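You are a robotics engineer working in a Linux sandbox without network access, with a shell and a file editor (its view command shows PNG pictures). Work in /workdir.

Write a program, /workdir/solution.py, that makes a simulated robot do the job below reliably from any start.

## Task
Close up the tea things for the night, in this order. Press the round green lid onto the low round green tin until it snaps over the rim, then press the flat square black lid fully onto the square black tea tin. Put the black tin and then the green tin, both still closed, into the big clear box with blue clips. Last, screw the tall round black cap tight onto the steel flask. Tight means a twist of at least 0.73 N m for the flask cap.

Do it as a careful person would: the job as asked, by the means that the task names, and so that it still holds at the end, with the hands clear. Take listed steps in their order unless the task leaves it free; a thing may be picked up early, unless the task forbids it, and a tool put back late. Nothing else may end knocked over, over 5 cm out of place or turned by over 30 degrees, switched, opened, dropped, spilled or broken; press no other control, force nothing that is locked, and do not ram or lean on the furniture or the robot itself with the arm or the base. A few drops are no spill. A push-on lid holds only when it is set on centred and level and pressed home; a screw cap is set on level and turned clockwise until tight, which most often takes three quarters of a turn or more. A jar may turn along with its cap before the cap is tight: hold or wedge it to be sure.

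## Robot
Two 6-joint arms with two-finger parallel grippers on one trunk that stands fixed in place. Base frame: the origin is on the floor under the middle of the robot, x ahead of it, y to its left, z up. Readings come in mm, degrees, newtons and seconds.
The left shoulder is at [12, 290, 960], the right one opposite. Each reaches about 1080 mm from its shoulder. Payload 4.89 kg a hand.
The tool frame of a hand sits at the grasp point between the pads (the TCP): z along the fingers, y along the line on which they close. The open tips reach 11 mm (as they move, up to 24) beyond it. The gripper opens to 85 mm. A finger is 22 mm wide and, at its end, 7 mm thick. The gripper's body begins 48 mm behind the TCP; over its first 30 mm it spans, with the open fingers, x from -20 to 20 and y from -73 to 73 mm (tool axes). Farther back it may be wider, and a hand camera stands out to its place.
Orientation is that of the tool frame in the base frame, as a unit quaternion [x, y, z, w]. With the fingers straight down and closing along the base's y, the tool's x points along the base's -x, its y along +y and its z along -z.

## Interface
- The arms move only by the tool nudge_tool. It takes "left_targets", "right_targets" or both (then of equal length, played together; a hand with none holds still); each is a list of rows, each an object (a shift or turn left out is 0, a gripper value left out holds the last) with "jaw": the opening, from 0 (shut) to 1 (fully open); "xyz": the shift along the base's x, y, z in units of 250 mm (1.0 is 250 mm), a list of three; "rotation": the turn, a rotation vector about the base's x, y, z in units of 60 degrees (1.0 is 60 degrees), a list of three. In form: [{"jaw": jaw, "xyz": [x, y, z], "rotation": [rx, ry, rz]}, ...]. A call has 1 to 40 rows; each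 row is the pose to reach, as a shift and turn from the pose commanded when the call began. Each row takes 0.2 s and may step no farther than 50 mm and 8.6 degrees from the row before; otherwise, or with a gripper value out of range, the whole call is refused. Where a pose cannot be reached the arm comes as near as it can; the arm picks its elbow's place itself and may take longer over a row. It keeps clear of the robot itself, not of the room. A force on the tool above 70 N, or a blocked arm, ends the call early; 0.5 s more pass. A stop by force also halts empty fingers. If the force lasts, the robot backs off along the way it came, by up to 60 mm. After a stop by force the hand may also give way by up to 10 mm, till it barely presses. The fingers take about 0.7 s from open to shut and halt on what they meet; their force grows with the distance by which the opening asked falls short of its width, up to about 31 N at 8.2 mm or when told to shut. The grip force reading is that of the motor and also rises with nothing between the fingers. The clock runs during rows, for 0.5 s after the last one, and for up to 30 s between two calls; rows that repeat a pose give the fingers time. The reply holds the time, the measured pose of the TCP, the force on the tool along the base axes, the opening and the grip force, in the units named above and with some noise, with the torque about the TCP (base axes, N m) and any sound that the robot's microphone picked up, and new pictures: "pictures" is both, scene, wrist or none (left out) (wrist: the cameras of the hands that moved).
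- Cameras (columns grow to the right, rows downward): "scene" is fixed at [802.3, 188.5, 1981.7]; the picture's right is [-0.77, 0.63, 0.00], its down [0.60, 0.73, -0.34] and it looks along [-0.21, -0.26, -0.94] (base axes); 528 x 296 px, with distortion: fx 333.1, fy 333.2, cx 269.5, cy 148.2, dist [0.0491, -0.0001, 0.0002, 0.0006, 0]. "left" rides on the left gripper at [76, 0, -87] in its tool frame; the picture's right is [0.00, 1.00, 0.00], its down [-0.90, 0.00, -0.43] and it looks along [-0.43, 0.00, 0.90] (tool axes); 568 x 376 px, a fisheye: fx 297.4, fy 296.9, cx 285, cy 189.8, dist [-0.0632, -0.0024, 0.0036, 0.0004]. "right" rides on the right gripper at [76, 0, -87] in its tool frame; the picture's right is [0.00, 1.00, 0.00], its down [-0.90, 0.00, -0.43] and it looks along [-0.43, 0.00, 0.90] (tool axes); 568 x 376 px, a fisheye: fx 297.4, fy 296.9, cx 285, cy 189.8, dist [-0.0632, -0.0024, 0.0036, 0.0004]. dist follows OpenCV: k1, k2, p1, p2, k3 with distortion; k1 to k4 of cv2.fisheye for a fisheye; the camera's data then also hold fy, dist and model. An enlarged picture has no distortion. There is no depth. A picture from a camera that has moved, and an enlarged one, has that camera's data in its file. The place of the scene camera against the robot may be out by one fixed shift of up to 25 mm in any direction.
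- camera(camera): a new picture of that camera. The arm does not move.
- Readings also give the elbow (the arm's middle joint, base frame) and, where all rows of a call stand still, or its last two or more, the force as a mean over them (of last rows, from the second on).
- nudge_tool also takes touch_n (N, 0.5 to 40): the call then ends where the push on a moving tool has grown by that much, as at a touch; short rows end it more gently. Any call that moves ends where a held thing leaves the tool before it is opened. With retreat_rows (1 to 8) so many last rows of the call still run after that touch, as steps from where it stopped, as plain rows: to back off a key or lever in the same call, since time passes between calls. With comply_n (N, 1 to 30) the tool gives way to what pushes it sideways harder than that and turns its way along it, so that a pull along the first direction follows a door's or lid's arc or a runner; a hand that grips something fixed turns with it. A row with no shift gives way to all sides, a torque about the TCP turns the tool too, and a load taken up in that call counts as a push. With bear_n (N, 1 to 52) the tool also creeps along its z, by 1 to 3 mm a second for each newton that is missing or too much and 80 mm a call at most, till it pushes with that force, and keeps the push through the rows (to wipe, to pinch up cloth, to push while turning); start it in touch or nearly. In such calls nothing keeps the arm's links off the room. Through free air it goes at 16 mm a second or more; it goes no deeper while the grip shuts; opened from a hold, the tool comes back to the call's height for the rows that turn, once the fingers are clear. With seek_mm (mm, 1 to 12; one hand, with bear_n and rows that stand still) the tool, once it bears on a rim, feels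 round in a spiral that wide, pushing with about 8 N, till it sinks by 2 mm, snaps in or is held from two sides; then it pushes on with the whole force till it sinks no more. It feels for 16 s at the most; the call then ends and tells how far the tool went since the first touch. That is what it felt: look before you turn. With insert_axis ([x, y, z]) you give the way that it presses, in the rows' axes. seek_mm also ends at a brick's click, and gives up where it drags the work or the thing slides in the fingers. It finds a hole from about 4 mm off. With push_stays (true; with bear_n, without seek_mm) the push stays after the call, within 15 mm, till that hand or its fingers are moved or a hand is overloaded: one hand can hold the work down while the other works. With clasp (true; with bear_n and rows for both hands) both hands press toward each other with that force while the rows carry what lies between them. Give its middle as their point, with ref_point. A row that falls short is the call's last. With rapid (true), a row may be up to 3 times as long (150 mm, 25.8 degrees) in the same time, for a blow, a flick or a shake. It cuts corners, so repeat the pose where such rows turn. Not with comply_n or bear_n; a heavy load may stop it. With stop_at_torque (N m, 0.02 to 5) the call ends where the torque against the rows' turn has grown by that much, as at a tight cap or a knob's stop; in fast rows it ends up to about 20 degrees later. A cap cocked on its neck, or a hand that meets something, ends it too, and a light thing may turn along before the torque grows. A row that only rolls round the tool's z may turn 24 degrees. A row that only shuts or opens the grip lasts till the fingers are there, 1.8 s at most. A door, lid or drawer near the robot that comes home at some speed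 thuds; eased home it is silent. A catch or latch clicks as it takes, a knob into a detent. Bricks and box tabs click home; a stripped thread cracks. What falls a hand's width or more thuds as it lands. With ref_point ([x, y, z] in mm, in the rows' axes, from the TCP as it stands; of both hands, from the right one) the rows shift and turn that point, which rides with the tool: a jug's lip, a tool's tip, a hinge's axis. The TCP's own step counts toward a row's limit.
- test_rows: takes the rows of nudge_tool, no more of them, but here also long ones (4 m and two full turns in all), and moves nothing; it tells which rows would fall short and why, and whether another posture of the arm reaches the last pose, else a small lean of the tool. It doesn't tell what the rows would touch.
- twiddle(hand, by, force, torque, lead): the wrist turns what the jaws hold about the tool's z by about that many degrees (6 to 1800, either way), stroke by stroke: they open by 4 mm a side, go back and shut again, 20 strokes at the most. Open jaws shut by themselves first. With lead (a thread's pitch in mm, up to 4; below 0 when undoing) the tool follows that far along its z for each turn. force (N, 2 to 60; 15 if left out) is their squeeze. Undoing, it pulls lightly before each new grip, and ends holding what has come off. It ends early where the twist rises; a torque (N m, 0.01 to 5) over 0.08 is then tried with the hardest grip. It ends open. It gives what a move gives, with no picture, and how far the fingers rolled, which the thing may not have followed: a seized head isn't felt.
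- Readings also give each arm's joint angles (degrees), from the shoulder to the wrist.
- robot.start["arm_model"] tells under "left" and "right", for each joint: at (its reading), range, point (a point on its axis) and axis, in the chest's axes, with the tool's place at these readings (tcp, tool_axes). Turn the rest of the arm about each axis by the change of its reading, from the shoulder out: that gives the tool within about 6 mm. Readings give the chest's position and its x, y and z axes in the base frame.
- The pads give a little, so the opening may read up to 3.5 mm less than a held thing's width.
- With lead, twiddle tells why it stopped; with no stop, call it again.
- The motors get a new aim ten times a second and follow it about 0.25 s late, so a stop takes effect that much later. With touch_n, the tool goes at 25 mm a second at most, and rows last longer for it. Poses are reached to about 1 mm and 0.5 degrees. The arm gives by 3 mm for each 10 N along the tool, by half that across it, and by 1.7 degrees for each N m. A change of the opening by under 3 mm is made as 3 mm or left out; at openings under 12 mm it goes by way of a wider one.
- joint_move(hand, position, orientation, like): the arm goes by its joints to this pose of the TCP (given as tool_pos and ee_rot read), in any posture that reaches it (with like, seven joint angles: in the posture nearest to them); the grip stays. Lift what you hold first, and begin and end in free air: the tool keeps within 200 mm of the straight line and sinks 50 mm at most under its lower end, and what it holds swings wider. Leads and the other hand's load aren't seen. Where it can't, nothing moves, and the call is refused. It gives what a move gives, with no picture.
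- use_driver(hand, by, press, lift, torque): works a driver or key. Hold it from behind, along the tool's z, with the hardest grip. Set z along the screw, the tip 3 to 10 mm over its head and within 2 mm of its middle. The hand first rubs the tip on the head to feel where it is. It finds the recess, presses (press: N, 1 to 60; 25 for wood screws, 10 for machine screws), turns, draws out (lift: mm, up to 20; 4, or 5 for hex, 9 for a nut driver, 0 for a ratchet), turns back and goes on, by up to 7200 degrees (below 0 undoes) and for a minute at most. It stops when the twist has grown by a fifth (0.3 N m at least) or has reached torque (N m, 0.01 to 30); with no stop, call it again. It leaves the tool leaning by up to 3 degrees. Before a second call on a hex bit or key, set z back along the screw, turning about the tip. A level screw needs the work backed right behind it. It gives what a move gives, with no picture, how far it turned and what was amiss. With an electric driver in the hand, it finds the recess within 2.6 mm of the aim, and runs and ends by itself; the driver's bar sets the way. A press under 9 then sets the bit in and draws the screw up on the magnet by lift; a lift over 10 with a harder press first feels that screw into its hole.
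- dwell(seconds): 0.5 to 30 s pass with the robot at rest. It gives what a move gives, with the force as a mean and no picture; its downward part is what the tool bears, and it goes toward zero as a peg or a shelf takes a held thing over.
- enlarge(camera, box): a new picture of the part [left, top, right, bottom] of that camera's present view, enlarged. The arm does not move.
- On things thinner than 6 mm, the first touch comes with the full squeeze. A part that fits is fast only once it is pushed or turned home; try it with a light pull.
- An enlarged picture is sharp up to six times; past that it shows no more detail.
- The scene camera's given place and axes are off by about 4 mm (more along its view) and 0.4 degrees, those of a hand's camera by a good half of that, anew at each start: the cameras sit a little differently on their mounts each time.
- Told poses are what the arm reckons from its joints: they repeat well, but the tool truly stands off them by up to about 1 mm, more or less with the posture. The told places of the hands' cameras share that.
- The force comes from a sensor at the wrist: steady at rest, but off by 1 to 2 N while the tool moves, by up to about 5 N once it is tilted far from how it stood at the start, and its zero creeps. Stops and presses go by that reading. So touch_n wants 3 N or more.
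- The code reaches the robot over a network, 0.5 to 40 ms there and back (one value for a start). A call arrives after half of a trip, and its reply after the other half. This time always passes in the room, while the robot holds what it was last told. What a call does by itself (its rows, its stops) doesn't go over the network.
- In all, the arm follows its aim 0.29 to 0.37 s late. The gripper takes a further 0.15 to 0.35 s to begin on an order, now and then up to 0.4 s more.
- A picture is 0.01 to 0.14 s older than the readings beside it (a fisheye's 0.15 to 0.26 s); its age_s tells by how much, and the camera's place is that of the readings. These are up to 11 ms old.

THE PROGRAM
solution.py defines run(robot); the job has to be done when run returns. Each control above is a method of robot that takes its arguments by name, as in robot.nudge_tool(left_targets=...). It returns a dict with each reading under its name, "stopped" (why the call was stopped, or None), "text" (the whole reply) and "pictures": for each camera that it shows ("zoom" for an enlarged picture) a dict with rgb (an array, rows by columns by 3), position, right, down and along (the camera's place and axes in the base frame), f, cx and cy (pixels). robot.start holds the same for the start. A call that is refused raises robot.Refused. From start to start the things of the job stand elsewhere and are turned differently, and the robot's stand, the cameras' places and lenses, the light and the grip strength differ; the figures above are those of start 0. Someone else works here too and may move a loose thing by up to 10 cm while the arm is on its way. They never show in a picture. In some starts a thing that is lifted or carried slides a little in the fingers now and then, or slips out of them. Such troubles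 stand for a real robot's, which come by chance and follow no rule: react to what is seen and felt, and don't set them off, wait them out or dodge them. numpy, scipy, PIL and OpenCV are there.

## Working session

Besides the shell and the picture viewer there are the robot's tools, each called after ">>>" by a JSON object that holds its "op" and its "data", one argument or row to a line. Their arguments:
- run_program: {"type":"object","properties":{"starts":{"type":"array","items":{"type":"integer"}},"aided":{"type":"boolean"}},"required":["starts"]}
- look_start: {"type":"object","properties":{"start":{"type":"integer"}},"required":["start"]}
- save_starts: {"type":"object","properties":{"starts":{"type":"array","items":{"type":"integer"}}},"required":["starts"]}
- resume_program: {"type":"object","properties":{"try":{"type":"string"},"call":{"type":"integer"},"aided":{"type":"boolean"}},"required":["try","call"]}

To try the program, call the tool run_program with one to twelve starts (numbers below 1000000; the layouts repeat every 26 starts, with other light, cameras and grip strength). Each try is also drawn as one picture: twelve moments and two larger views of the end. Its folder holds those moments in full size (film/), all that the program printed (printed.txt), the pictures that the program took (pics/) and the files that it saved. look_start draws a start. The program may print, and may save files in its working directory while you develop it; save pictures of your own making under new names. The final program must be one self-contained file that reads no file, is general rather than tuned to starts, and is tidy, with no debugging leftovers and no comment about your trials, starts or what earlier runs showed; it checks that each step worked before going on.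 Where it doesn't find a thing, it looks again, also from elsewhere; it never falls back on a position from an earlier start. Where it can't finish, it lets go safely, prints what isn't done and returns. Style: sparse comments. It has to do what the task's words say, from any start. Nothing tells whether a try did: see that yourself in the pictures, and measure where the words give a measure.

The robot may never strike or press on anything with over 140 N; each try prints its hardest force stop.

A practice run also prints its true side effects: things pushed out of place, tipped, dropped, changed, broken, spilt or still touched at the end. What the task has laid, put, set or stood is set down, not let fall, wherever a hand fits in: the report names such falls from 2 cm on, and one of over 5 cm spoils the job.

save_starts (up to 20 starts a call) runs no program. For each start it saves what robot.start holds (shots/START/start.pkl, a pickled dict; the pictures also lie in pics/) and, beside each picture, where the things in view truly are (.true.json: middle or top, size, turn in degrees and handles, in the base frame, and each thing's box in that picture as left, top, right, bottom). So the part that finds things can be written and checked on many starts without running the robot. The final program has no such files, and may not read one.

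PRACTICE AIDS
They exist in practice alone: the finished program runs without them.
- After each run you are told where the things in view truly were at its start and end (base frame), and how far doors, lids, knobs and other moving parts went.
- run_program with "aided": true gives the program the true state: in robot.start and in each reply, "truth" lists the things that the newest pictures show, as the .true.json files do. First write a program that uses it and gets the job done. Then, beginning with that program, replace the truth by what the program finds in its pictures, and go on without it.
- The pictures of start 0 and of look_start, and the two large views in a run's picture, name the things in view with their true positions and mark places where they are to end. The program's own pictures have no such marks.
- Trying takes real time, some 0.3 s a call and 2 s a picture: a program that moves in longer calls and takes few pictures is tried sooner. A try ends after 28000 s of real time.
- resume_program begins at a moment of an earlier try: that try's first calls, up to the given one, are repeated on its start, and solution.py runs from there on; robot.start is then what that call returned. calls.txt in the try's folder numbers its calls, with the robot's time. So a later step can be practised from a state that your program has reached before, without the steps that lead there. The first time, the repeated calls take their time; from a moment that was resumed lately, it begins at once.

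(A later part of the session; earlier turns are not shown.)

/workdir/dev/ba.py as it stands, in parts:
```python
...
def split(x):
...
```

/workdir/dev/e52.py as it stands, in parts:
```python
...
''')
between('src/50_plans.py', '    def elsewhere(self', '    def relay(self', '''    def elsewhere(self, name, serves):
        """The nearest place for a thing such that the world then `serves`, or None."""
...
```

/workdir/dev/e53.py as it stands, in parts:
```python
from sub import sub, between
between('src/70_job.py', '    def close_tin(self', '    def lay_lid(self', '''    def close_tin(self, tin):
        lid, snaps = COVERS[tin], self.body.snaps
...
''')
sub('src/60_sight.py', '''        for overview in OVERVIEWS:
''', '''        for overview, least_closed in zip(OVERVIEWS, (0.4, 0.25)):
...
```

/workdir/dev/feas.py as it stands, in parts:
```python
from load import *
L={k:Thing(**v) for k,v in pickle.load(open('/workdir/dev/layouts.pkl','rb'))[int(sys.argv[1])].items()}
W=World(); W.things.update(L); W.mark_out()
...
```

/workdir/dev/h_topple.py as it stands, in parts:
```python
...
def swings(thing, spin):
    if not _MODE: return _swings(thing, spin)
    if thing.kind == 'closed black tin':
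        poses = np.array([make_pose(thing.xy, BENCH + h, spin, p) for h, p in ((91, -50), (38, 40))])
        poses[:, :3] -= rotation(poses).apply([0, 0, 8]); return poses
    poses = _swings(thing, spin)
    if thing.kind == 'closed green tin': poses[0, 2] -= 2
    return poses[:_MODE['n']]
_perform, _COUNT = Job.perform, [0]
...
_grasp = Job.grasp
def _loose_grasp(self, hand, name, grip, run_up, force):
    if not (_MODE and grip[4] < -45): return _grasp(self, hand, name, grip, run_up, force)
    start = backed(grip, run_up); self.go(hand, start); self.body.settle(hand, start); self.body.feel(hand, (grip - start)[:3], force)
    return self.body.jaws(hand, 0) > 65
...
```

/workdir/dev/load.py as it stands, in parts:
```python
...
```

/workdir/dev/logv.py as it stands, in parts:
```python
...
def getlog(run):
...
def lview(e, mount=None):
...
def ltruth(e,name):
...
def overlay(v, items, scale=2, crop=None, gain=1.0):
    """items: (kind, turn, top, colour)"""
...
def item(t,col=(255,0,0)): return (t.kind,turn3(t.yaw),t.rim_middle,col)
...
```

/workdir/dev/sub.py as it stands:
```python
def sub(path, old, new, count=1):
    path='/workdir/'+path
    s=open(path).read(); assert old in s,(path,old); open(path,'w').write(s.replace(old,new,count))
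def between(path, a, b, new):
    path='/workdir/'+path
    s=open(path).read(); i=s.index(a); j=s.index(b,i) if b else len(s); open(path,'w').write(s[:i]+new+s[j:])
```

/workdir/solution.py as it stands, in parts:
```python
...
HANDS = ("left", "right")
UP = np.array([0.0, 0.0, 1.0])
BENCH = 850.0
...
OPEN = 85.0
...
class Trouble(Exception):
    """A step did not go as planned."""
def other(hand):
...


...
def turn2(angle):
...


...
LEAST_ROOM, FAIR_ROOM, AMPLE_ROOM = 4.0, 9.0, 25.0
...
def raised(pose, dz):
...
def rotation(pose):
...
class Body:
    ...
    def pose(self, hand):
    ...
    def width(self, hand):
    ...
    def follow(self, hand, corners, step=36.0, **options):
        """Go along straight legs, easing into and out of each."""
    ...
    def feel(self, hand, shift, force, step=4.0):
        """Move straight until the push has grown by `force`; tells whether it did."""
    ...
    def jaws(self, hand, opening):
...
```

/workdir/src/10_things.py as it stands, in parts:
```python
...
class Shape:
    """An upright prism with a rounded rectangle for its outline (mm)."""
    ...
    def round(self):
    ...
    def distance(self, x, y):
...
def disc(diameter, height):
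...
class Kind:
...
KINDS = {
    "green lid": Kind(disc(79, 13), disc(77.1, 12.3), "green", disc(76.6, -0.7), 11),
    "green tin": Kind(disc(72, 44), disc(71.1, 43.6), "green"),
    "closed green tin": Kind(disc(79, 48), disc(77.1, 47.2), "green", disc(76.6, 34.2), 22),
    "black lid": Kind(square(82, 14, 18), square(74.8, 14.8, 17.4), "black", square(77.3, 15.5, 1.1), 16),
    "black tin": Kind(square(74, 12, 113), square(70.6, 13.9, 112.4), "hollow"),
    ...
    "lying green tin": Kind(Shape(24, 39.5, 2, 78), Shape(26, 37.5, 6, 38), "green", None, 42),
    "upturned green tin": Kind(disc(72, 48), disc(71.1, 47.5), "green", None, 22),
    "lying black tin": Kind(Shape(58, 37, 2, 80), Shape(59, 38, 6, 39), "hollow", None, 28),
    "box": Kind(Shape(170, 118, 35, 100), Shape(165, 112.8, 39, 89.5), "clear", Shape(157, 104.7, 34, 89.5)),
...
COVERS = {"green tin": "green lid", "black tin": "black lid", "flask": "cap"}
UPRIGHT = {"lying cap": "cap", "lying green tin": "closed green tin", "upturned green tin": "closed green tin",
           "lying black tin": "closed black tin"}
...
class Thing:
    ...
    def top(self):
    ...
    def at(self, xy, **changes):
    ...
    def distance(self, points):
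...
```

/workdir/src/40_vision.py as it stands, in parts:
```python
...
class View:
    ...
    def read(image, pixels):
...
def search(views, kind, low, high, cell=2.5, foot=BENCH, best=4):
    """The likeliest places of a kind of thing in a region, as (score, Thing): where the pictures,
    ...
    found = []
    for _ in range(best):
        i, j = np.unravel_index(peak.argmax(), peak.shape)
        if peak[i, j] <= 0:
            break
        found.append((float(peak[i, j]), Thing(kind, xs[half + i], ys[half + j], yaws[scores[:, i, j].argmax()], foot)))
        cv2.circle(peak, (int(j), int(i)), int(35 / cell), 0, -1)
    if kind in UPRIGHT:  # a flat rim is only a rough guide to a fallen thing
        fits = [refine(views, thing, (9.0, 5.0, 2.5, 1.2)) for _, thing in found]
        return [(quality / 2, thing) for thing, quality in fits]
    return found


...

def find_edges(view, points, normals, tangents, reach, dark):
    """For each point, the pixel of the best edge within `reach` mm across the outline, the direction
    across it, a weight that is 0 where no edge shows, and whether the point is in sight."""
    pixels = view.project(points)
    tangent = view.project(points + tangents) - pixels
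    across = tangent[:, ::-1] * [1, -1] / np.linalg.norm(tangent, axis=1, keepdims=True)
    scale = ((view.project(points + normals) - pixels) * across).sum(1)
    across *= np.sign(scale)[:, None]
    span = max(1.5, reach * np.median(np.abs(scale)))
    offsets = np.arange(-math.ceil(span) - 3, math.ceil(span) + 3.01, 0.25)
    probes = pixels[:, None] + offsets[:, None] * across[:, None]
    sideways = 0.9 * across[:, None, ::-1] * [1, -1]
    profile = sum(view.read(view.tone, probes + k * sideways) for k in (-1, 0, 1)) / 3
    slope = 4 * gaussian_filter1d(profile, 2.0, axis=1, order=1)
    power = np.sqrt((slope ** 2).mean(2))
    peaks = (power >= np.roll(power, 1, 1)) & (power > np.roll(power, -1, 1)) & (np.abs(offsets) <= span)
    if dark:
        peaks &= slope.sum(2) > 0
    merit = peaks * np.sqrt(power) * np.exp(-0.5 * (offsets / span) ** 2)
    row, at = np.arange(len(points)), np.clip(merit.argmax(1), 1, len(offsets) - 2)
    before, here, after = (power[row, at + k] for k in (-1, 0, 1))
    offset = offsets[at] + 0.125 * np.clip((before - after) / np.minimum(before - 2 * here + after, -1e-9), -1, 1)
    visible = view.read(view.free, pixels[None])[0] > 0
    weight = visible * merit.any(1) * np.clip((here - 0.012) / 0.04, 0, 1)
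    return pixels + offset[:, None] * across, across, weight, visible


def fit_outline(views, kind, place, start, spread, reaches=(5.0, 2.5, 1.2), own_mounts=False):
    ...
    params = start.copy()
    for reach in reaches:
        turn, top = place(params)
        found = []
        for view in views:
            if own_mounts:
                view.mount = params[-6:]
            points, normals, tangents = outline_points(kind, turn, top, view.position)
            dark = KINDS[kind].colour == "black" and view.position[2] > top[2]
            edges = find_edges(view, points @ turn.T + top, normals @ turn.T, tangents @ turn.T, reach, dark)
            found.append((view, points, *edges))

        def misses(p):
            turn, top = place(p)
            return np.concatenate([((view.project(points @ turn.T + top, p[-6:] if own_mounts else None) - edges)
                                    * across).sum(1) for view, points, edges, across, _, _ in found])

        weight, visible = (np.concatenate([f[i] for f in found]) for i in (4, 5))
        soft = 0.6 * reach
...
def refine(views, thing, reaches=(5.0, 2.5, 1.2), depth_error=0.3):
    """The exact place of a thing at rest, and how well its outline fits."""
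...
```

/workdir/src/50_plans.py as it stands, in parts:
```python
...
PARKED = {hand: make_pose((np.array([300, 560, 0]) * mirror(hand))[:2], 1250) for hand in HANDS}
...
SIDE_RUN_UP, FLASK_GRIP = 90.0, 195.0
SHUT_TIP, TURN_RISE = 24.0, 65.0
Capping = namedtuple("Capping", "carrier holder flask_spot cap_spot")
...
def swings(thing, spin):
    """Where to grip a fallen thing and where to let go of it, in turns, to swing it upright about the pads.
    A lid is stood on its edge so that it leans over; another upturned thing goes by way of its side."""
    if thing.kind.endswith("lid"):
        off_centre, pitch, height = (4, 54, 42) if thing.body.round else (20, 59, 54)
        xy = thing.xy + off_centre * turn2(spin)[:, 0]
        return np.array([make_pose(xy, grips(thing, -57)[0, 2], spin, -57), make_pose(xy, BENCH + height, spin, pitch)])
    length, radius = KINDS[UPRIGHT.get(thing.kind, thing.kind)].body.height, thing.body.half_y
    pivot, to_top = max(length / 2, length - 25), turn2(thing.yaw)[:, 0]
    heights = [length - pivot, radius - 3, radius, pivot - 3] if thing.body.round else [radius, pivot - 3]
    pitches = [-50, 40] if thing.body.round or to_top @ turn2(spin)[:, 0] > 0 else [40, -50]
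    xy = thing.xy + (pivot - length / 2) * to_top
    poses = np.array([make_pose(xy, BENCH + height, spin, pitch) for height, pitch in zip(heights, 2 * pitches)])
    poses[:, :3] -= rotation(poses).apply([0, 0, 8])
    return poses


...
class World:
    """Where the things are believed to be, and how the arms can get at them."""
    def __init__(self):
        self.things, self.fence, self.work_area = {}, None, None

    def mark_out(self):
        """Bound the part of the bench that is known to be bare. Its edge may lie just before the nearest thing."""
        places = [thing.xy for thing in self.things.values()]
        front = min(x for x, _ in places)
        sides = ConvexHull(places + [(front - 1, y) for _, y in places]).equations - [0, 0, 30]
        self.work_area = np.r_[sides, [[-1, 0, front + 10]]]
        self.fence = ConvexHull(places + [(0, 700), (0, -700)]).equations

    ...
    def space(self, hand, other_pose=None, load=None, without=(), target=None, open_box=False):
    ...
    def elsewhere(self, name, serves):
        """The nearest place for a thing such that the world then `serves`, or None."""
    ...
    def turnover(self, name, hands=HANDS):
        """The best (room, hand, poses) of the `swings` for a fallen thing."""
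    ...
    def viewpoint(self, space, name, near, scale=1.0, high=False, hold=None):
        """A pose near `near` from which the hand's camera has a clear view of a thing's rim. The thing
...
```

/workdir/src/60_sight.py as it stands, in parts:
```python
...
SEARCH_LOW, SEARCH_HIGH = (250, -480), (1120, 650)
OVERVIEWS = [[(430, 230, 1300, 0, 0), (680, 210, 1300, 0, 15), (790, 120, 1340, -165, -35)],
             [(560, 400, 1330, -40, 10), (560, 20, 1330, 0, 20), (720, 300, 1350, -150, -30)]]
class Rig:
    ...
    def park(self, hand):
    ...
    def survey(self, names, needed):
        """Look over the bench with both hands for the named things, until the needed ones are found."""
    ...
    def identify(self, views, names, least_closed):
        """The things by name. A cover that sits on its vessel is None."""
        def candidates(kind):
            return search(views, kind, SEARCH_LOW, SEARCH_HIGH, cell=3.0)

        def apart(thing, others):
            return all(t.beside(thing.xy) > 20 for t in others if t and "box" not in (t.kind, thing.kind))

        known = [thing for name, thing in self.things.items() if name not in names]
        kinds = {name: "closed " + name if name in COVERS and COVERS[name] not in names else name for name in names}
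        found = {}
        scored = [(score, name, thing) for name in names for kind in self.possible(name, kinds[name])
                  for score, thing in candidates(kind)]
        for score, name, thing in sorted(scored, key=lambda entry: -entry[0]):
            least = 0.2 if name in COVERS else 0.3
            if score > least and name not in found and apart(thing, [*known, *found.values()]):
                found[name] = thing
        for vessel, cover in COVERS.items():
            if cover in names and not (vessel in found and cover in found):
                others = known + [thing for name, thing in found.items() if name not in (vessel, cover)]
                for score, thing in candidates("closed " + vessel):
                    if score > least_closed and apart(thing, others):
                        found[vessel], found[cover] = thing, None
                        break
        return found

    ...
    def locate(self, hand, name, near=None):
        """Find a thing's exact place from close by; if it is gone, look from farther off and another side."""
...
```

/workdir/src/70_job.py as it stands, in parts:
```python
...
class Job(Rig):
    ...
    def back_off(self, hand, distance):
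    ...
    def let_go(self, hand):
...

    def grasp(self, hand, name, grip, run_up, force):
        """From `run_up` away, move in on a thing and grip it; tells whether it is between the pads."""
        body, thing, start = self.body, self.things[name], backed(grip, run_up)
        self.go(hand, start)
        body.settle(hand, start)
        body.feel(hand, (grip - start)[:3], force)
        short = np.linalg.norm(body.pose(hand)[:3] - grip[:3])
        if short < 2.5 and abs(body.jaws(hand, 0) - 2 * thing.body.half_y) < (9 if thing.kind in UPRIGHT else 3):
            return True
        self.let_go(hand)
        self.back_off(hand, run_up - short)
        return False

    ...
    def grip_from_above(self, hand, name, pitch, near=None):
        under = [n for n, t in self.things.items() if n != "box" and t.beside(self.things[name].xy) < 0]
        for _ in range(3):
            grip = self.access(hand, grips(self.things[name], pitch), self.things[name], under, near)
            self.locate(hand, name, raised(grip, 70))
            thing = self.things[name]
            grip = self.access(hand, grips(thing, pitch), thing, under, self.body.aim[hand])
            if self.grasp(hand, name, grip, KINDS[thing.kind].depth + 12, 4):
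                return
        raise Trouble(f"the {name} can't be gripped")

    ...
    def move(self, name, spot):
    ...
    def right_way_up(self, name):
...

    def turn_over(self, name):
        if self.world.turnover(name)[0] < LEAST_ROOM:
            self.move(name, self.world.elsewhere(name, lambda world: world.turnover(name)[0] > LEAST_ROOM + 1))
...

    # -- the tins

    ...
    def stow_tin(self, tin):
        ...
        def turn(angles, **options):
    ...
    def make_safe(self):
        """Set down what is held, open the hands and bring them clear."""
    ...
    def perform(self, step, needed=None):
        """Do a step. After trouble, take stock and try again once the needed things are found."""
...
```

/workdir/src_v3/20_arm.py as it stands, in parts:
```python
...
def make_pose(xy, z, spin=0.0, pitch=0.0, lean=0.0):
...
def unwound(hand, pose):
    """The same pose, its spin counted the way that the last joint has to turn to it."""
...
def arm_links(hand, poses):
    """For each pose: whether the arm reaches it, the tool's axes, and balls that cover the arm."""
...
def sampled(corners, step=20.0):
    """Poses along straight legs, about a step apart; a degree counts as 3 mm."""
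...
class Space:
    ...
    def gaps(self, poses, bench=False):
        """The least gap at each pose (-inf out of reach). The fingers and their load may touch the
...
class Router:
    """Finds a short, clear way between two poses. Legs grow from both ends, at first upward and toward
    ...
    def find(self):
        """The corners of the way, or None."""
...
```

View /workdir/pics/a.png

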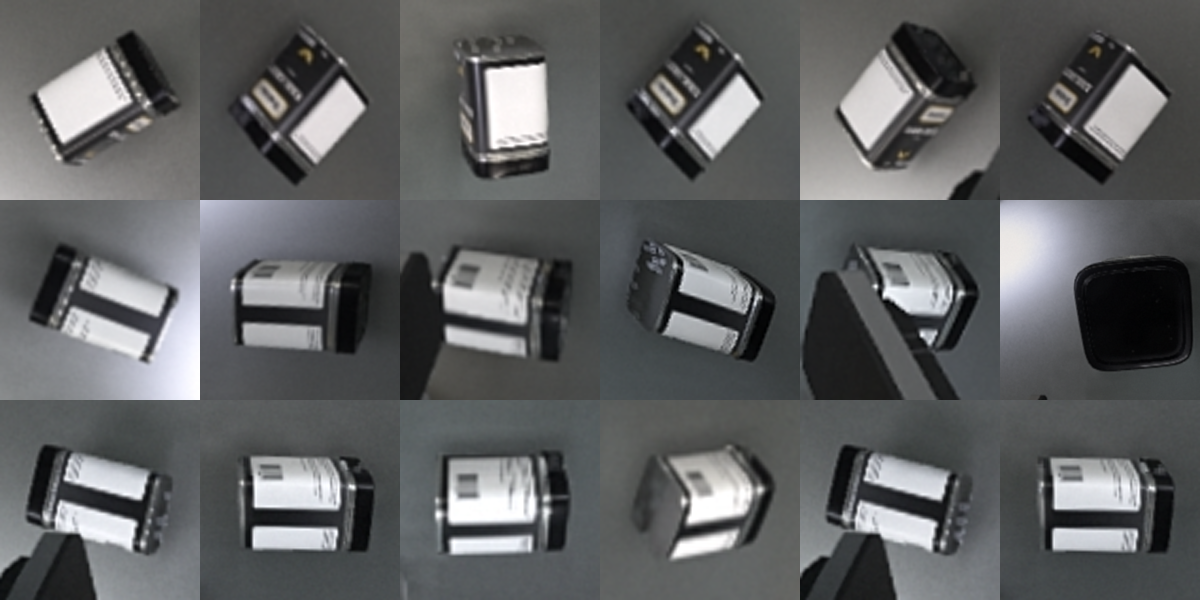

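```bash
cd /workdir/dev; cat > fall_bench.py <<'E'
from logv import *
import load
G=load.__dict__
def surveys(run):
    L=getlog(run); out=[]
    idx=[i for i,e in enumerate(L) if e['hand']=='right' and abs(e['pose'][0]-430)<2 and abs(e['pose'][2]-1300)<2 and i>5]
    for i in idx[:1]:
        out.append(L[i:i+6])
        if i+11<len(L) and abs(L[i+6]['pose'][2]-1330)<2: out.append(L[i:i+12])
    return out
def truths(L):
    T={}
    for e in L:
        for n in ('black tin','green tin','cap'):
            t=ltruth(e,n)
            if t: T[n]=t
    return T
if __name__=='__main__':
  for run in sys.argv[1].split(','):
    for S in surveys(run):
        V=[lview(e) for e in S]; T=truths(S)
        for n,kinds in (('black tin',['closed black tin','lying black tin']),('green tin',['closed green tin','lying green tin','upturned green tin']),('cap',['cap','lying cap'])):
            if len(sys.argv)>2 and sys.argv[2] not in n: continue
            c=np.array(T[n]['centre'][:2]) if n in T else np.zeros(2)
            print(run,len(V),n,c,T.get(n,{}).get('tilt'))
            for k in kinds:
                print('    ',k,' '.join(f"{s:.2f}{'*' if np.linalg.norm(t.xy-c)<30 else ''}({t.x:.0f},{t.y:.0f},{t.yaw:.0f})" for s,t in search(V,k,SEARCH_LOW,SEARCH_HIGH,cell=3.0)))
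E
sed -i 's/"hollow", None, 28)/"printed", None, 28)/' ../src/10_things.py; python fall_bench.py 035_start1,035_start4,035_start21; grep -E "identify|recognise|Trouble" ../runs/035_start4/trace.txt | tail -5 | cut -c1-260
```

```text
035_start1 6 black tin [745. 473.] 88
     closed black tin 0.16(331,-321,3) 0.15(331,-246,3) 0.10(331,303,-3) 0.09(703,405,-33)
     lying black tin 0.12(310,-397,-0) 0.11(311,-19,-4) 0.20(761,502,157) 0.18(615,-62,166)
035_start1 6 green tin [519. 188.] 180
     closed green tin 0.49*(517,186,0) 0.07(505,150,0) 0.03(496,117,0) 0.01(529,114,0)
     lying green tin 0.19*(517,194,242) 0.14*(510,166,152) 0.09*(537,178,221) 0.06(481,144,55)
     upturned green tin 0.30*(519,186,-0) 0.14(504,147,0) 0.07(515,118,-0) 0.05*(513,215,-0)
035_start1 6 cap [652. -70.] 90
     cap 0.43*(652,-69,0) 0.19(700,447,0) 0.12(337,-330,0) 0.09(658,-33,0)
     lying cap 0.41*(652,-70,-15) 0.16(701,444,166) 0.12(345,-155,180) 0.16(797,489,-25)
035_start1 12 black tin [745. 473.] 88
     closed black tin 0.08(337,444,3) 0.07(331,-306,3) 0.06(331,300,-3) 0.06(334,483,3)
     lying black tin 0.19(764,503,154) 0.09(310,-397,180) 0.09(668,-46,261) 0.21(680,-255,-1)
035_start1 12 green tin [519. 188.] 180
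     closed green tin 0.51*(517,186,0) 0.03(508,153,0) 0.02(511,117,0) 0.01(550,189,0)
     lying green tin 0.22*(523,192,188) 0.16*(520,163,160) 0.07(492,136,235) 0.10*(499,186,-67)
     upturned green tin 0.33*(519,187,-0) 0.09(514,120,0) 0.12(509,158,0) 0.06(479,133,-0)
035_start1 12 cap [652. -70.] 90
     cap 0.41*(652,-69,0) 0.16(700,447,0) 0.11(655,-36,0) 0.08(337,-282,0)
     lying cap 0.39*(653,-70,-15) 0.18(708,443,160) 0.14(659,-34,169) 0.07(344,-272,177)
035_start4 6 black tin [736.  88.] 88
     closed black tin 0.26(253,-231,3) 0.21(253,597,3) 0.21(253,-333,3) 0.20(253,-195,3)
     lying black tin 0.36*(736,91,264) 0.11(542,-47,89) 0.22(655,-251,1) 0.23(598,-251,2)
035_start4 6 green tin [571.  70.] 85
     closed green tin 0.30*(568,69,0) 0.02(535,78,0) 0.02(574,102,0) 0.01(559,36,0)
     lying green tin 0.40*(569,69,181) 0.13(542,80,217) 0.16(559,38,-23) 0.13*(578,97,4)
     upturned green tin 0.24*(566,69,0) 0.13(539,76,0) 0.17(559,40,0) 0.11(581,107,0)
035_start4 6 cap [0. 0.] None
     cap 0.41(553,-60,0) 0.15(250,-330,0) 0.14(556,-27,0) 0.12(250,-234,0)
     lying cap 0.37(554,-66,1) 0.09(251,-316,182) 0.08(252,-338,3) 0.15(554,-33,2)
035_start21 6 black tin [781. 307.] 88
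     closed black tin 0.17(370,-321,3) 0.16(370,-243,3) 0.16(373,624,3) 0.11(370,-168,-3)
     lying black tin 0.18*(774,318,-95) 0.15(729,-93,-31) 0.25(720,-250,178) 0.10(331,-394,-0)
035_start21 6 green tin [484. 284.] 180
     closed green tin 0.52*(484,285,0) 0.09(469,255,0) 0.07(457,219,0) 0.03(451,288,0)
     lying green tin 0.13*(484,284,232) 0.11*(473,264,-15) 0.14(451,283,91) 0.05*(510,279,64)
     upturned green tin 0.28*(483,282,0) 0.10*(473,260,-0) 0.08(468,216,0) 0.12(449,290,-0)
035_start21 6 cap [698. -75.] 90
     cap 0.35*(700,-72,0) 0.10(382,-324,0) 0.10(715,-42,0) 0.09(376,-402,0)
     lying cap 0.49*(698,-76,-30) 0.09(387,-341,172) 0.13(387,-153,183) 0.13(387,-257,182)
 287.3 #126   recognise View black tin False -> closed black tin(739.8,120.6,y-7.4,f850.0)
 359.0 #154   identify (View,View,View,View,View,View) (black tin,box,cap,flask,green tin) 0.40 -> {flask(916.0,-69.0,y0.0,f850.0), box(601.0,-300.0,y0.0,f850.0), cap(553.0,-60.0,y0.0,f850.0), lying green tin(569.3,69.0,y181.2,f850.0), closed black tin(253.0,-
Trouble: the right arm has no clear way.
Trouble: the right arm has no clear way.
Trouble: the right arm has no clear way.
```

```bash
cd /workdir/dev; python - <<'E'
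from sub import *
sub('src/40_vision.py','def find_edges(view, points, normals, tangents, reach, dark):','def find_edges(view, points, normals, tangents, reach, colour):')
sub('src/40_vision.py','''    if dark:
        peaks &= slope.sum(2) > 0
    merit = peaks * np.sqrt(power) * np.exp(-0.5 * (offsets / span) ** 2)
''','''    if colour == "black":
        peaks &= slope.sum(2) > 0
    merit = peaks * np.sqrt(power) * np.exp(-0.5 * (offsets / span) ** 2)
    if colour == "printed":  # the outermost edge, not that of a label
        merit += peaks * (power > 0.04) * (offsets + 2 * span)
''')
sub('src/40_vision.py','''            dark = KINDS[kind].colour == "black" and view.position[2] > top[2]
            edges = find_edges(view, points @ turn.T + top, normals @ turn.T, tangents @ turn.T, reach, dark)
''','''            colour = KINDS[kind].colour if view.position[2] > top[2] else None
            edges = find_edges(view, points @ turn.T + top, normals @ turn.T, tangents @ turn.T, reach, colour)
''')
sub('src/40_vision.py','(9.0, 5.0, 2.5, 1.2))','(24.0, 14.0, 8.0, 4.0, 2.0, 1.2))')
sub('src/40_vision.py','(quality / 2, thing)','(quality - 0.35, thing)')
E
python fall_bench.py 035_start1,035_start4,035_start21 | grep -v "closed\|^     cap"; rm -f ../pics/a.png; python - <<'E'
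from fall_bench import *
rows=[]
for run in ('035_start1','035_start4','035_start21'):
    S=surveys(run)[0]; V=[lview(e) for e in S]; T=truths(S)['black tin']
    t=min((t for s,t in search(V,'lying black tin',SEARCH_LOW,SEARCH_HIGH,cell=3.0)),key=lambda t:np.linalg.norm(t.xy-T['centre'][:2]))
    print(T,t,[round(refine([v],t)[1],2) for v in V])
    rows.append(np.concatenate([overlay(v,[item(t)],scale=2,crop=100,gain=1.2) for v in V],1))
from PIL import Image
Image.fromarray(np.concatenate(rows,0)).save('/workdir/pics/a.png')
E
```

```text
035_start1 6 black tin [745. 473.] 88
     lying black tin -0.11(310,-397,-0) -0.01(314,-40,1) 0.33*(749,472,154) 0.01(615,-62,166)
035_start1 6 green tin [519. 188.] 180
     lying green tin 0.03*(513,181,72) 0.01*(517,184,-34) -0.02*(526,180,216) -0.22(490,136,233)
     upturned green tin 0.25*(519,186,-0) -0.07(504,147,0) -0.21(496,120,-0) 0.24*(518,187,-0)
035_start1 6 cap [652. -70.] 90
     lying cap 0.48*(651,-70,165) 0.03(708,444,179) -0.10(345,-155,180) -0.04(793,464,-40)
035_start1 12 black tin [745. 473.] 88
     lying black tin 0.32*(750,473,153) -0.17(310,-397,-0) -0.16(669,-46,260) 0.10(686,-263,6)
035_start1 12 green tin [519. 188.] 180
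     lying green tin 0.07*(522,192,186) 0.05*(519,181,156) -0.26(480,129,41) 0.03*(511,186,-67)
     upturned green tin 0.32*(519,187,-0) -0.16(514,121,-0) 0.10*(517,179,-0) -0.23(478,134,-0)
035_start1 12 cap [652. -70.] 90
     lying cap 0.44*(651,-70,165) -0.02(710,441,0) 0.03*(660,-43,-17) -0.17(346,-261,-2)
035_start4 6 black tin [736.  88.] 88
     lying black tin 0.36*(736,91,264) -0.12(538,-30,95) 0.10(649,-241,-12) 0.13(603,-248,180)
035_start4 6 green tin [571.  70.] 85
     lying green tin 0.44*(568,70,183) 0.06*(556,64,35) -0.08(558,42,-42) -0.01*(570,97,181)
     upturned green tin 0.06*(567,64,0) -0.15(526,77,0) 0.02*(562,59,0) -0.12(563,102,-0)
035_start4 6 cap [0. 0.] None
     lying cap 0.39(554,-66,1) -0.17(251,-315,182) -0.19(250,-339,183) -0.04(558,-33,-18)
035_start21 6 black tin [781. 307.] 88
     lying black tin 0.41*(781,305,92) -0.06(729,-93,-31) 0.14(726,-247,181) -0.11(345,-394,-0)
035_start21 6 green tin [484. 284.] 180
     lying green tin -0.05*(482,281,64) -0.07*(480,281,160) -0.05(451,276,88) -0.11*(489,278,64)
     upturned green tin 0.20*(483,282,0) 0.24*(483,281,-0) -0.07(448,223,0) -0.13(448,281,-0)
035_start21 6 cap [698. -75.] 90
     lying cap 0.63*(697,-75,149) -0.16(387,-339,171) -0.08(388,-153,3) -0.11(389,-257,2)
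{'name': 'tea tin', 'centre': [745.0, 473.0, 889.0], 'size': [74.0, 74.0, 113.0], 'yaw': -23.0, 'tilt': 88, 'foot_top_z': [850.0, 928.0]} Thing(kind='lying black tin', x=749.403745572465, y=472.06986062954286, yaw=np.float64(153.61656893671088), foot=np.float64(849.9577800502052)) [np.float64(0.74), np.float64(0.91), np.float64(0.47), np.float64(0.85), np.float64(0.64), np.float64(0.91)]
{'name': 'tea tin', 'centre': [736.0, 88.0, 889.0], 'size': [74.0, 74.0, 113.0], 'yaw': 173.0, 'tilt': 88, 'foot_top_z': [850.0, 928.0]} Thing(kind='lying black tin', x=736.0121631939294, y=90.71245583952714, yaw=np.float64(263.6464771201579), foot=np.float64(849.9674885966922)) [np.float64(0.97), np.float64(0.9), np.float64(0.77), np.float64(0.79), np.float64(0.78), np.float64(0.73)]
{'name': 'tea tin', 'centre': [781.0, 307.0, 889.0], 'size': [74.0, 74.0, 113.0], 'yaw': -177.0, 'tilt': 88, 'foot_top_z': [850.0, 928.0]} Thing(kind='lying black tin', x=781.2274909017294, y=305.22326881634825, yaw=np.float64(91.71535028698081), foot=np.float64(850.0059123462381)) [np.float64(0.97), np.float64(0.8), np.float64(0.0), np.float64(0.95), np.float64(0.63), np.float64(0.82)]
```

View /workdir/pics/a.png

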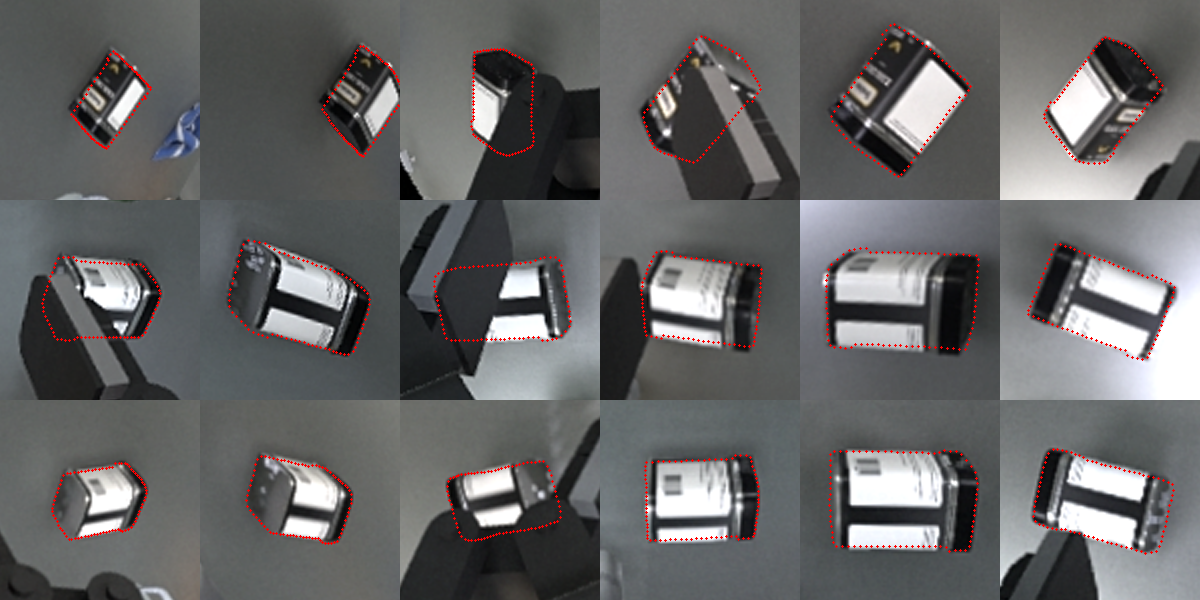

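```bash
cd /workdir; tail -22 runs/035_start4/trace.txt | cut -c1-330; cd dev; python - <<'E'
from logv import *
L=getlog('035_start4')
W=World(); W.things.update({k:Thing(**v) for k,v in L[6]['things'].items()}); W.mark_out(); W.things.clear()
W.things.update({'flask':Thing('flask',916,-69),'box':Thing('box',601,-300),'cap':Thing('cap',553,-60),'black tin':Thing('closed black tin',253,-231,3)})
sp=W.space('right')
for x,y,z,s,p in OVERVIEWS[0]: print(sp.gaps(unwound('right',make_pose((x,-y),z,-s,p))))
print(sp.gaps(PARKED['right']))
v=W.viewpoint(sp,'black tin',make_pose((253,-231),1046,0)); print(v,sp.gaps(v))
E
```

```text
 359.0 #154   . fit lying green tin [560.15, 34.95, 887.99, 159.97] q0.28
 359.0 #154   . fit lying green tin [577.96, 96.7, 888.01, 4.18] q0.26
 359.0 #154   . fit lying green tin [579.02, 99.92, 888.01, 184.6] q0.24
 359.0 #154   . fit upturned green tin [566.0, 69.03, 897.5, 0.0] q0.49
 359.0 #154   . fit upturned green tin [538.89, 75.74, 897.5, 0.0] q0.26
 359.0 #154   . fit upturned green tin [558.94, 40.32, 897.51, 0.0] q0.33
 359.0 #154   . fit upturned green tin [581.33, 106.57, 897.51, 0.0] q0.21
 359.0 #154   identify (View,View,View,View,View,View) (black tin,box,cap,flask,green tin) 0.40 -> {flask(916.0,-69.0,y0.0,f850.0), box(601.0,-300.0,y0.0,f850.0), cap(553.0,-60.0,y0.0,f850.0), lying green tin(569.3,69.0,y181.2,f850.0), closed black tin(253.0,-231.0,y3.0,f850.0)}
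 359.0 #154 stow_tin black tin
 359.0 #154   right_way_up black tin
 359.0 #154     fallen black tin
 359.0 #154       approach black tin
Trouble: the right arm has no clear way.
 377.8 #156 make_safe 
 377.8 #156 survey (black tin,box,cap,flask,green tin) (black tin,box,cap,flask,green tin)
Trouble: the right arm has no clear way.
 377.8 #156 make_safe 
 377.8 #156 survey (black tin,box,cap,flask,green tin) (black tin,box,cap,flask,green tin)
Trouble: the right arm has no clear way.
 377.8 #156 make_safe 
Not done: putting the black tin into the box, putting the green tin into the box, screwing the cap onto the flask.
cpu 38s pictures 33
[40.]
[40.]
[40.]
[18.27]
[ 295.14 -231.   1036.59    0.    -12.      0.  ] [31.29]
```

```bash
cd /workdir/dev; python - <<'E'
from logv import *
L=getlog('035_start4')
W=World(); W.things.update({k:Thing(**v) for k,v in L[6]['things'].items()}); W.mark_out(); W.things.clear()
W.things.update({'flask':Thing('flask',916,-69),'box':Thing('box',601,-300),'cap':Thing('cap',553,-60),'black tin':Thing('closed black tin',253,-231,3)})
sp=W.space('right')
g=make_pose((430,-230),1300)
print(sp.gaps(sampled([unwound('right',PARKED['right']),unwound('right',g)]),bench=True))
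print(Router(sp,PARKED['right'],g,0).find())
r,a,c,rad=arm_links('right',PARKED['right'][None]); print(c[0,:6],W.things['black tin'].distance(c[0,:6])-70)
E
```

```text
[18.27 14.24 11.38 10.08 10.61 13.06 17.31 23.07 29.98 37.65 40.   40.   40.   40.   40.   40.   40.   40.   40.  ]
None
[[ 178.4  -349.11  960.  ]
 [ 156.56 -312.62 1033.6 ]
 [ 134.71 -276.14 1107.19]
 [ 112.87 -239.65 1180.79]
 [  91.02 -203.16 1254.39]
 [  69.17 -166.67 1327.98]] [ 18.27  30.72  92.4  166.67 242.21 320.4 ]
```

```bash
cd /workdir/dev; python - <<'E'
from sub import *
sub('src/40_vision.py','(quality - 0.35, thing)','(quality - 0.3, thing)')
sub('src/60_sight.py','least = 0.2 if name in COVERS else 0.3','least = 0.2 if thing.kind in COVERS else 0.3')
sub('src/60_sight.py','''            return search(views, kind, SEARCH_LOW, SEARCH_HIGH, cell=3.0)
''','''            return search(views, kind, np.maximum(SEARCH_LOW, [self.world.front - 110, -np.inf]), SEARCH_HIGH, 3.0)
''')
sub('src/50_plans.py','''        self.things, self.fence, self.work_area = {}, None, None
''','''        self.things, self.front, self.fence, self.work_area = {}, 0.0, None, None
''')
sub('src/50_plans.py','''        front = min(x for x, _ in places)
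        sides = ConvexHull(places + [(front - 1, y) for _, y in places]).equations - [0, 0, 30]
        self.work_area = np.r_[sides, [[-1, 0, front + 10]]]
''','''        self.front = min(x for x, _ in places)
        sides = ConvexHull(places + [(self.front - 1, y) for _, y in places]).equations - [0, 0, 30]
        self.work_area = np.r_[sides, [[-1, 0, self.front + 10]]]
''')
sub('src/10_things.py','disc(71.1, 47.5), "green", None, 22)','disc(71.1, 47.5), "green", disc(77.1, 0.8), 22)')
sub('src/10_things.py','Kind(disc(72, 48), disc(71.1, 47.5)','Kind(disc(79, 48), disc(71.1, 47.5)')
sub('src/10_things.py','Shape(58, 37, 2, 80)','Shape(58, 41, 2, 80)')
between('src/50_plans.py','    length, radius = KINDS[UPRIGHT','    poses[:, :3] -= rotation(poses).apply([0, 0, 8])','''    length, radius = KINDS[UPRIGHT.get(thing.kind, thing.kind)].body.height, thing.body.half_y
    xy, heights, pitches = thing.xy, [PIVOT, radius - 3, radius, length - PIVOT - 3], [-50, 40, -50, 40]
    if not thing.body.round:
        to_top = turn2(thing.yaw)[:, 0]
        xy, heights = xy + (length / 2 - PIVOT) * to_top, heights[2:]
        pitches = [-50, 40] if to_top @ turn2(spin)[:, 0] > 0 else [40, -50]
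    poses = np.array([make_pose(xy, BENCH + height, spin, pitch) for height, pitch in zip(heights, pitches)])
''')
sub('src/50_plans.py','SHUT_TIP, TURN_RISE = 24.0, 65.0','SHUT_TIP, TURN_RISE, PIVOT = 24.0, 65.0, 18.0')
between('src/70_job.py','    def turn_over(self','    # -- the tins','''    def grip_by_top(self, hand, name):
        """Grip a fallen thing for its swings, and give these. The wider end of a lying tin is its top."""
        thing = self.things[name]
        for turn in (0, 180):
            self.things[name] = replace(thing, yaw=thing.yaw + turn)
            room, _, poses = self.world.turnover(name, [hand])
            if room >= LEAST_ROOM - 2 and self.grasp(hand, name, poses[0], TURN_RISE, 4):
                return poses
        raise Trouble(f"the {name} can't be turned over")

    def turn_over(self, name):
        if self.world.turnover(name)[0] < LEAST_ROOM:
            self.move(name, self.world.elsewhere(name, lambda world: world.turnover(name)[0] > LEAST_ROOM + 1))
        body, hand = self.body, self.world.turnover(name)[1]
        self.park(other(hand))
        self.locate(hand, name)
        poses, thing = self.grip_by_top(hand, name), self.things[name]
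        for grip, rest in zip(poses[::2], poses[1::2]):
            if body.width(hand) > OPEN - 2:
                body.follow(hand, [grip], 24)
                body.jaws(hand, 0)
            body.follow(hand, [raised(grip, 55), raised(rest, 25)], 14)
            body.feel(hand, -25 * UP, 3, 2.0)
            self.let_go(hand)
        self.things[name] = thing.at(body.pose(hand), kind=UPRIGHT.get(thing.kind, thing.kind))
        self.back_off(hand, TURN_RISE)

''')
sub('src/70_job.py','''    def grasp(self, hand, name, grip, run_up, force):''','''    def grasp(self, hand, name, grip, run_up, force, slack=3):''')
sub('src/70_job.py','''(9 if thing.kind in UPRIGHT else 3):''','''slack:''')
sub('src/70_job.py','''KINDS[thing.kind].depth + 12, 4):''','''KINDS[thing.kind].depth + 12, 4, 11 if thing.kind in UPRIGHT else 3):''')
sub('dev/h_topple.py','''def _loose_grasp(self, hand, name, grip, run_up, force):
    if not (_MODE and grip[4] < -45): return _grasp(self, hand, name, grip, run_up, force)''','''def _loose_grasp(self, hand, name, grip, run_up, force, *a):
    if not (_MODE and grip[4] < -45): return _grasp(self, hand, name, grip, run_up, force, *a)''')
sub('dev/h_topple.py','''    if thing.kind == 'closed green tin': poses[0, 2] -= 2
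''','')
E
cd ..; cat > dev/h_resume.py <<'E'

# harness: resume with the tins closed and things toppled; the layout is that of the true start
_LAYOUTS = %LAYOUTS%
def _run(robot):
    job = Job(robot)
    job.loose -= {"green lid", "black lid"}; job.handled |= {"green tin", "black tin", "cap"}
    for hand in sorted(HANDS, key=lambda h: -job.body.aim[h][2]):
        job.body.follow(hand, [np.r_[job.body.aim[hand][:2], max(1200, job.body.aim[hand][2]), job.body.aim[hand][3:]]])
    job.make_safe()
    job.world.front = 400
    job.survey(sorted(job.loose), ["box", "flask"])
    L = min(_LAYOUTS, key=lambda L: np.linalg.norm(np.array(L["flask"][:2]) - job.things["flask"].xy))
    seen = dict(job.things); job.things.clear(); job.things.update({k: Thing(k, *v) for k, v in L.items()})
    job.world.mark_out(); job.things.clear(); job.things.update(seen); job.unsure = len(seen) < 5
    for step in (lambda: job.stow_tin("black tin"), lambda: job.stow_tin("green tin"), lambda: job.right_way_up("cap")):
        print(job.perform(step))
    job.make_safe()
E
cat > dev/mk_resume.sh <<'E'
cd /workdir; ./devbuild.sh; python - <<'P' >> solution.py
import pickle
L=pickle.load(open('dev/layouts.pkl','rb'))
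print(open('dev/h_resume.py').read().replace('%LAYOUTS%',repr([{k:(float(v['x']),float(v['y'])) for k,v in L[n].items()} for n in range(26)])))
P
python -m py_compile solution.py
E
bash dev/mk_resume.sh
```

```text
(no output)
```

>>> {"op": "resume_program", "data": {
  "try": "035_start1",
  "call": 129,
  "aided": true
}}

```text
start 1: the program crashed; ended at 312 s after 2 calls; force stops 0; side effects: none; picture: runs/036_start1/film.png
truly, at the start (base frame, mm): matcha tin middle [516.0, 189.0, 872.0], turned -163.0 degrees; tea tin middle [773.0, 457.0, 906.0], turned -29.0 degrees; clip box middle [696.0, -300.0, 900.0], turned -90.0 degrees; steel flask middle [837.0, 8.0, 990.0], turned 176.0 degrees; lid middle [550.0, 320.0, 859.0], turned -90.0 degrees; matcha tin lid middle [500.0, 10.0, 856.0], turned -90.0 degrees
truly, at the end (base frame, mm): matcha tin middle [519.0, 188.0, 876.0], turned -18.0 degrees; tea tin middle [745.0, 473.0, 889.0], turned -23.0 degrees; clip box middle [696.0, -300.0, 900.0], turned -90.0 degrees; steel flask middle [837.0, 8.0, 990.0], turned 176.0 degrees; lid middle [789.0, 448.0, 891.0], turned -120.0 degrees; water pitcher middle [1049.0, 544.0, 1000.0], turned -111.0 degrees; water pitcher lid middle [1066.0, 538.0, 1137.0], turned -111.0 degrees; matcha tin lid middle [519.0, 188.0, 856.0], turned -91.0 degrees; sachet pitcher middle [1193.0, 405.0, 985.0], turned -81.0 degrees; usb charger middle [650.0, 850.0, 879.0], turned -90.0 degrees; tea sachet middle [1196.0, 400.0, 894.0], turned -80.0 degrees; tea sachet middle [1196.0, 419.0, 876.0], turned -100.0 degrees; sachet pitcher lid middle [1210.0, 408.0, 1107.0], turned -81.0 degrees
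truly, parts that move: left box clip turns from 0 (shut) to 198 (open) degrees: 196.7 at the start, 196.7 to 196.7 on the way, 196.7 at the end; right box clip turns from 0 (shut) to 198 (open) degrees: 196.7 at the start, 196.7 to 196.7 on the way, 196.7 at the end; middle bench drawer slides from 0 (shut) to 340 (open) mm: 0 at the start, 0 to 0 on the way, 0 at the end; left bench drawer slides from 0 (shut) to 340 (open) mm: 0 at the start, 0 to 0 on the way, 0 at the end
[312s #2] cpu 1s pictures 0
Traceback (most recent call last):
  File "solution.py", line 1849, in run
    try: _run(robot)
         ~~~~^^^^^^^
  File "solution.py", line 1861, in _run
    job.body.follow(hand, [np.r_[job.body.aim[hand][:2], max(1200, job.body.aim[hand][2]), job.body.aim[hand][3:]]])
    ~~~~~~~~~~~~~~~^^^^^^^^^^^^^^^^^^^^^^^^^^^^^^^^^^^^^^^^^^^^^^^^^^^^^^^^^^^^^^^^^^^^^^^^^^^^^^^^^^^^^^^^^^^^^^^^^
  File "solution.py", line 461, in follow
    raise Trouble(f"the {hand} arm fell short")
<run_path>.Trouble: the left arm fell short
```

>>> {"op": "resume_program", "data": {
  "try": "035_start4",
  "call": 137,
  "aided": true
}}

```text
start 4: the program ran to its end; ended at 1038 s after 249 calls; force stops 0; side effects: something was spilt; picture: runs/037_start4/film.png
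truly, at the start (base frame, mm): matcha tin middle [568.0, 69.0, 872.0], turned 169.0 degrees; tea tin middle [785.0, 203.0, 906.0], turned 172.0 degrees; clip box middle [596.0, -300.0, 900.0], turned -90.0 degrees; steel flask middle [916.0, -68.0, 990.0], turned 98.0 degrees; left box clip middle [600.0, -187.0, 922.0], turned to 196.7 degrees (shut 0.0, open 198.0); flask cap middle [550.0, -70.0, 873.0], turned -90.0 degrees; matcha tin lid middle [400.0, 10.0, 856.0], turned -90.0 degrees; lid middle [450.0, 320.0, 859.0], turned -90.0 degrees; china spoon middle [528.0, -336.0, 859.0], turned 178.0 degrees; right box clip middle [600.0, -414.0, 922.0], turned to 196.7 degrees (shut 0.0, open 198.0); paper-wrapped straw middle [622.0, -299.0, 857.0], turned 0.0 degrees
truly, at the end (base frame, mm): matcha tin middle [534.0, 87.0, 885.0], turned 79.0 degrees; tea tin middle [736.0, 88.0, 889.0], turned 173.0 degrees; clip box middle [596.0, -300.0, 900.0], turned -90.0 degrees; steel flask middle [916.0, -68.0, 990.0], turned 98.0 degrees; whisk tube lid middle [450.0, 850.0, 949.0], turned -90.0 degrees
truly, parts that move: left box clip turns from 0 (shut) to 198 (open) degrees: 196.7 at the start, 196.7 to 196.7 on the way, 196.7 at the end; right box clip turns from 0 (shut) to 198 (open) degrees: 196.7 at the start, 196.7 to 196.7 on the way, 196.7 at the end; middle bench drawer slides from 0 (shut) to 340 (open) mm: 0 at the start, 0 to 0 on the way, 0 at the end; left bench drawer slides from 0 (shut) to 340 (open) mm: 0 at the start, 0 to 0 on the way, 0 at the end
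[410s #35] Trouble: the black tin is not where it was seen.
[478s #57] Trouble: the black tin is not where it was seen.
[545s #79] Trouble: the black tin is not where it was seen.
[545s #79] False
[612s #101] Trouble: the green tin is not where it was seen.
[748s #157] Trouble: the green tin is not where it was seen.
[814s #179] Trouble: the green tin is not where it was seen.
[814s #179] False
[880s #202] Trouble: the green tin is not where it was seen.
[954s #225] Trouble: the green tin is not where it was seen.
[1032s #248] Trouble: the green tin is not where it was seen.
[1032s #248] False
[1038s #249] cpu 163s pictures 83
```

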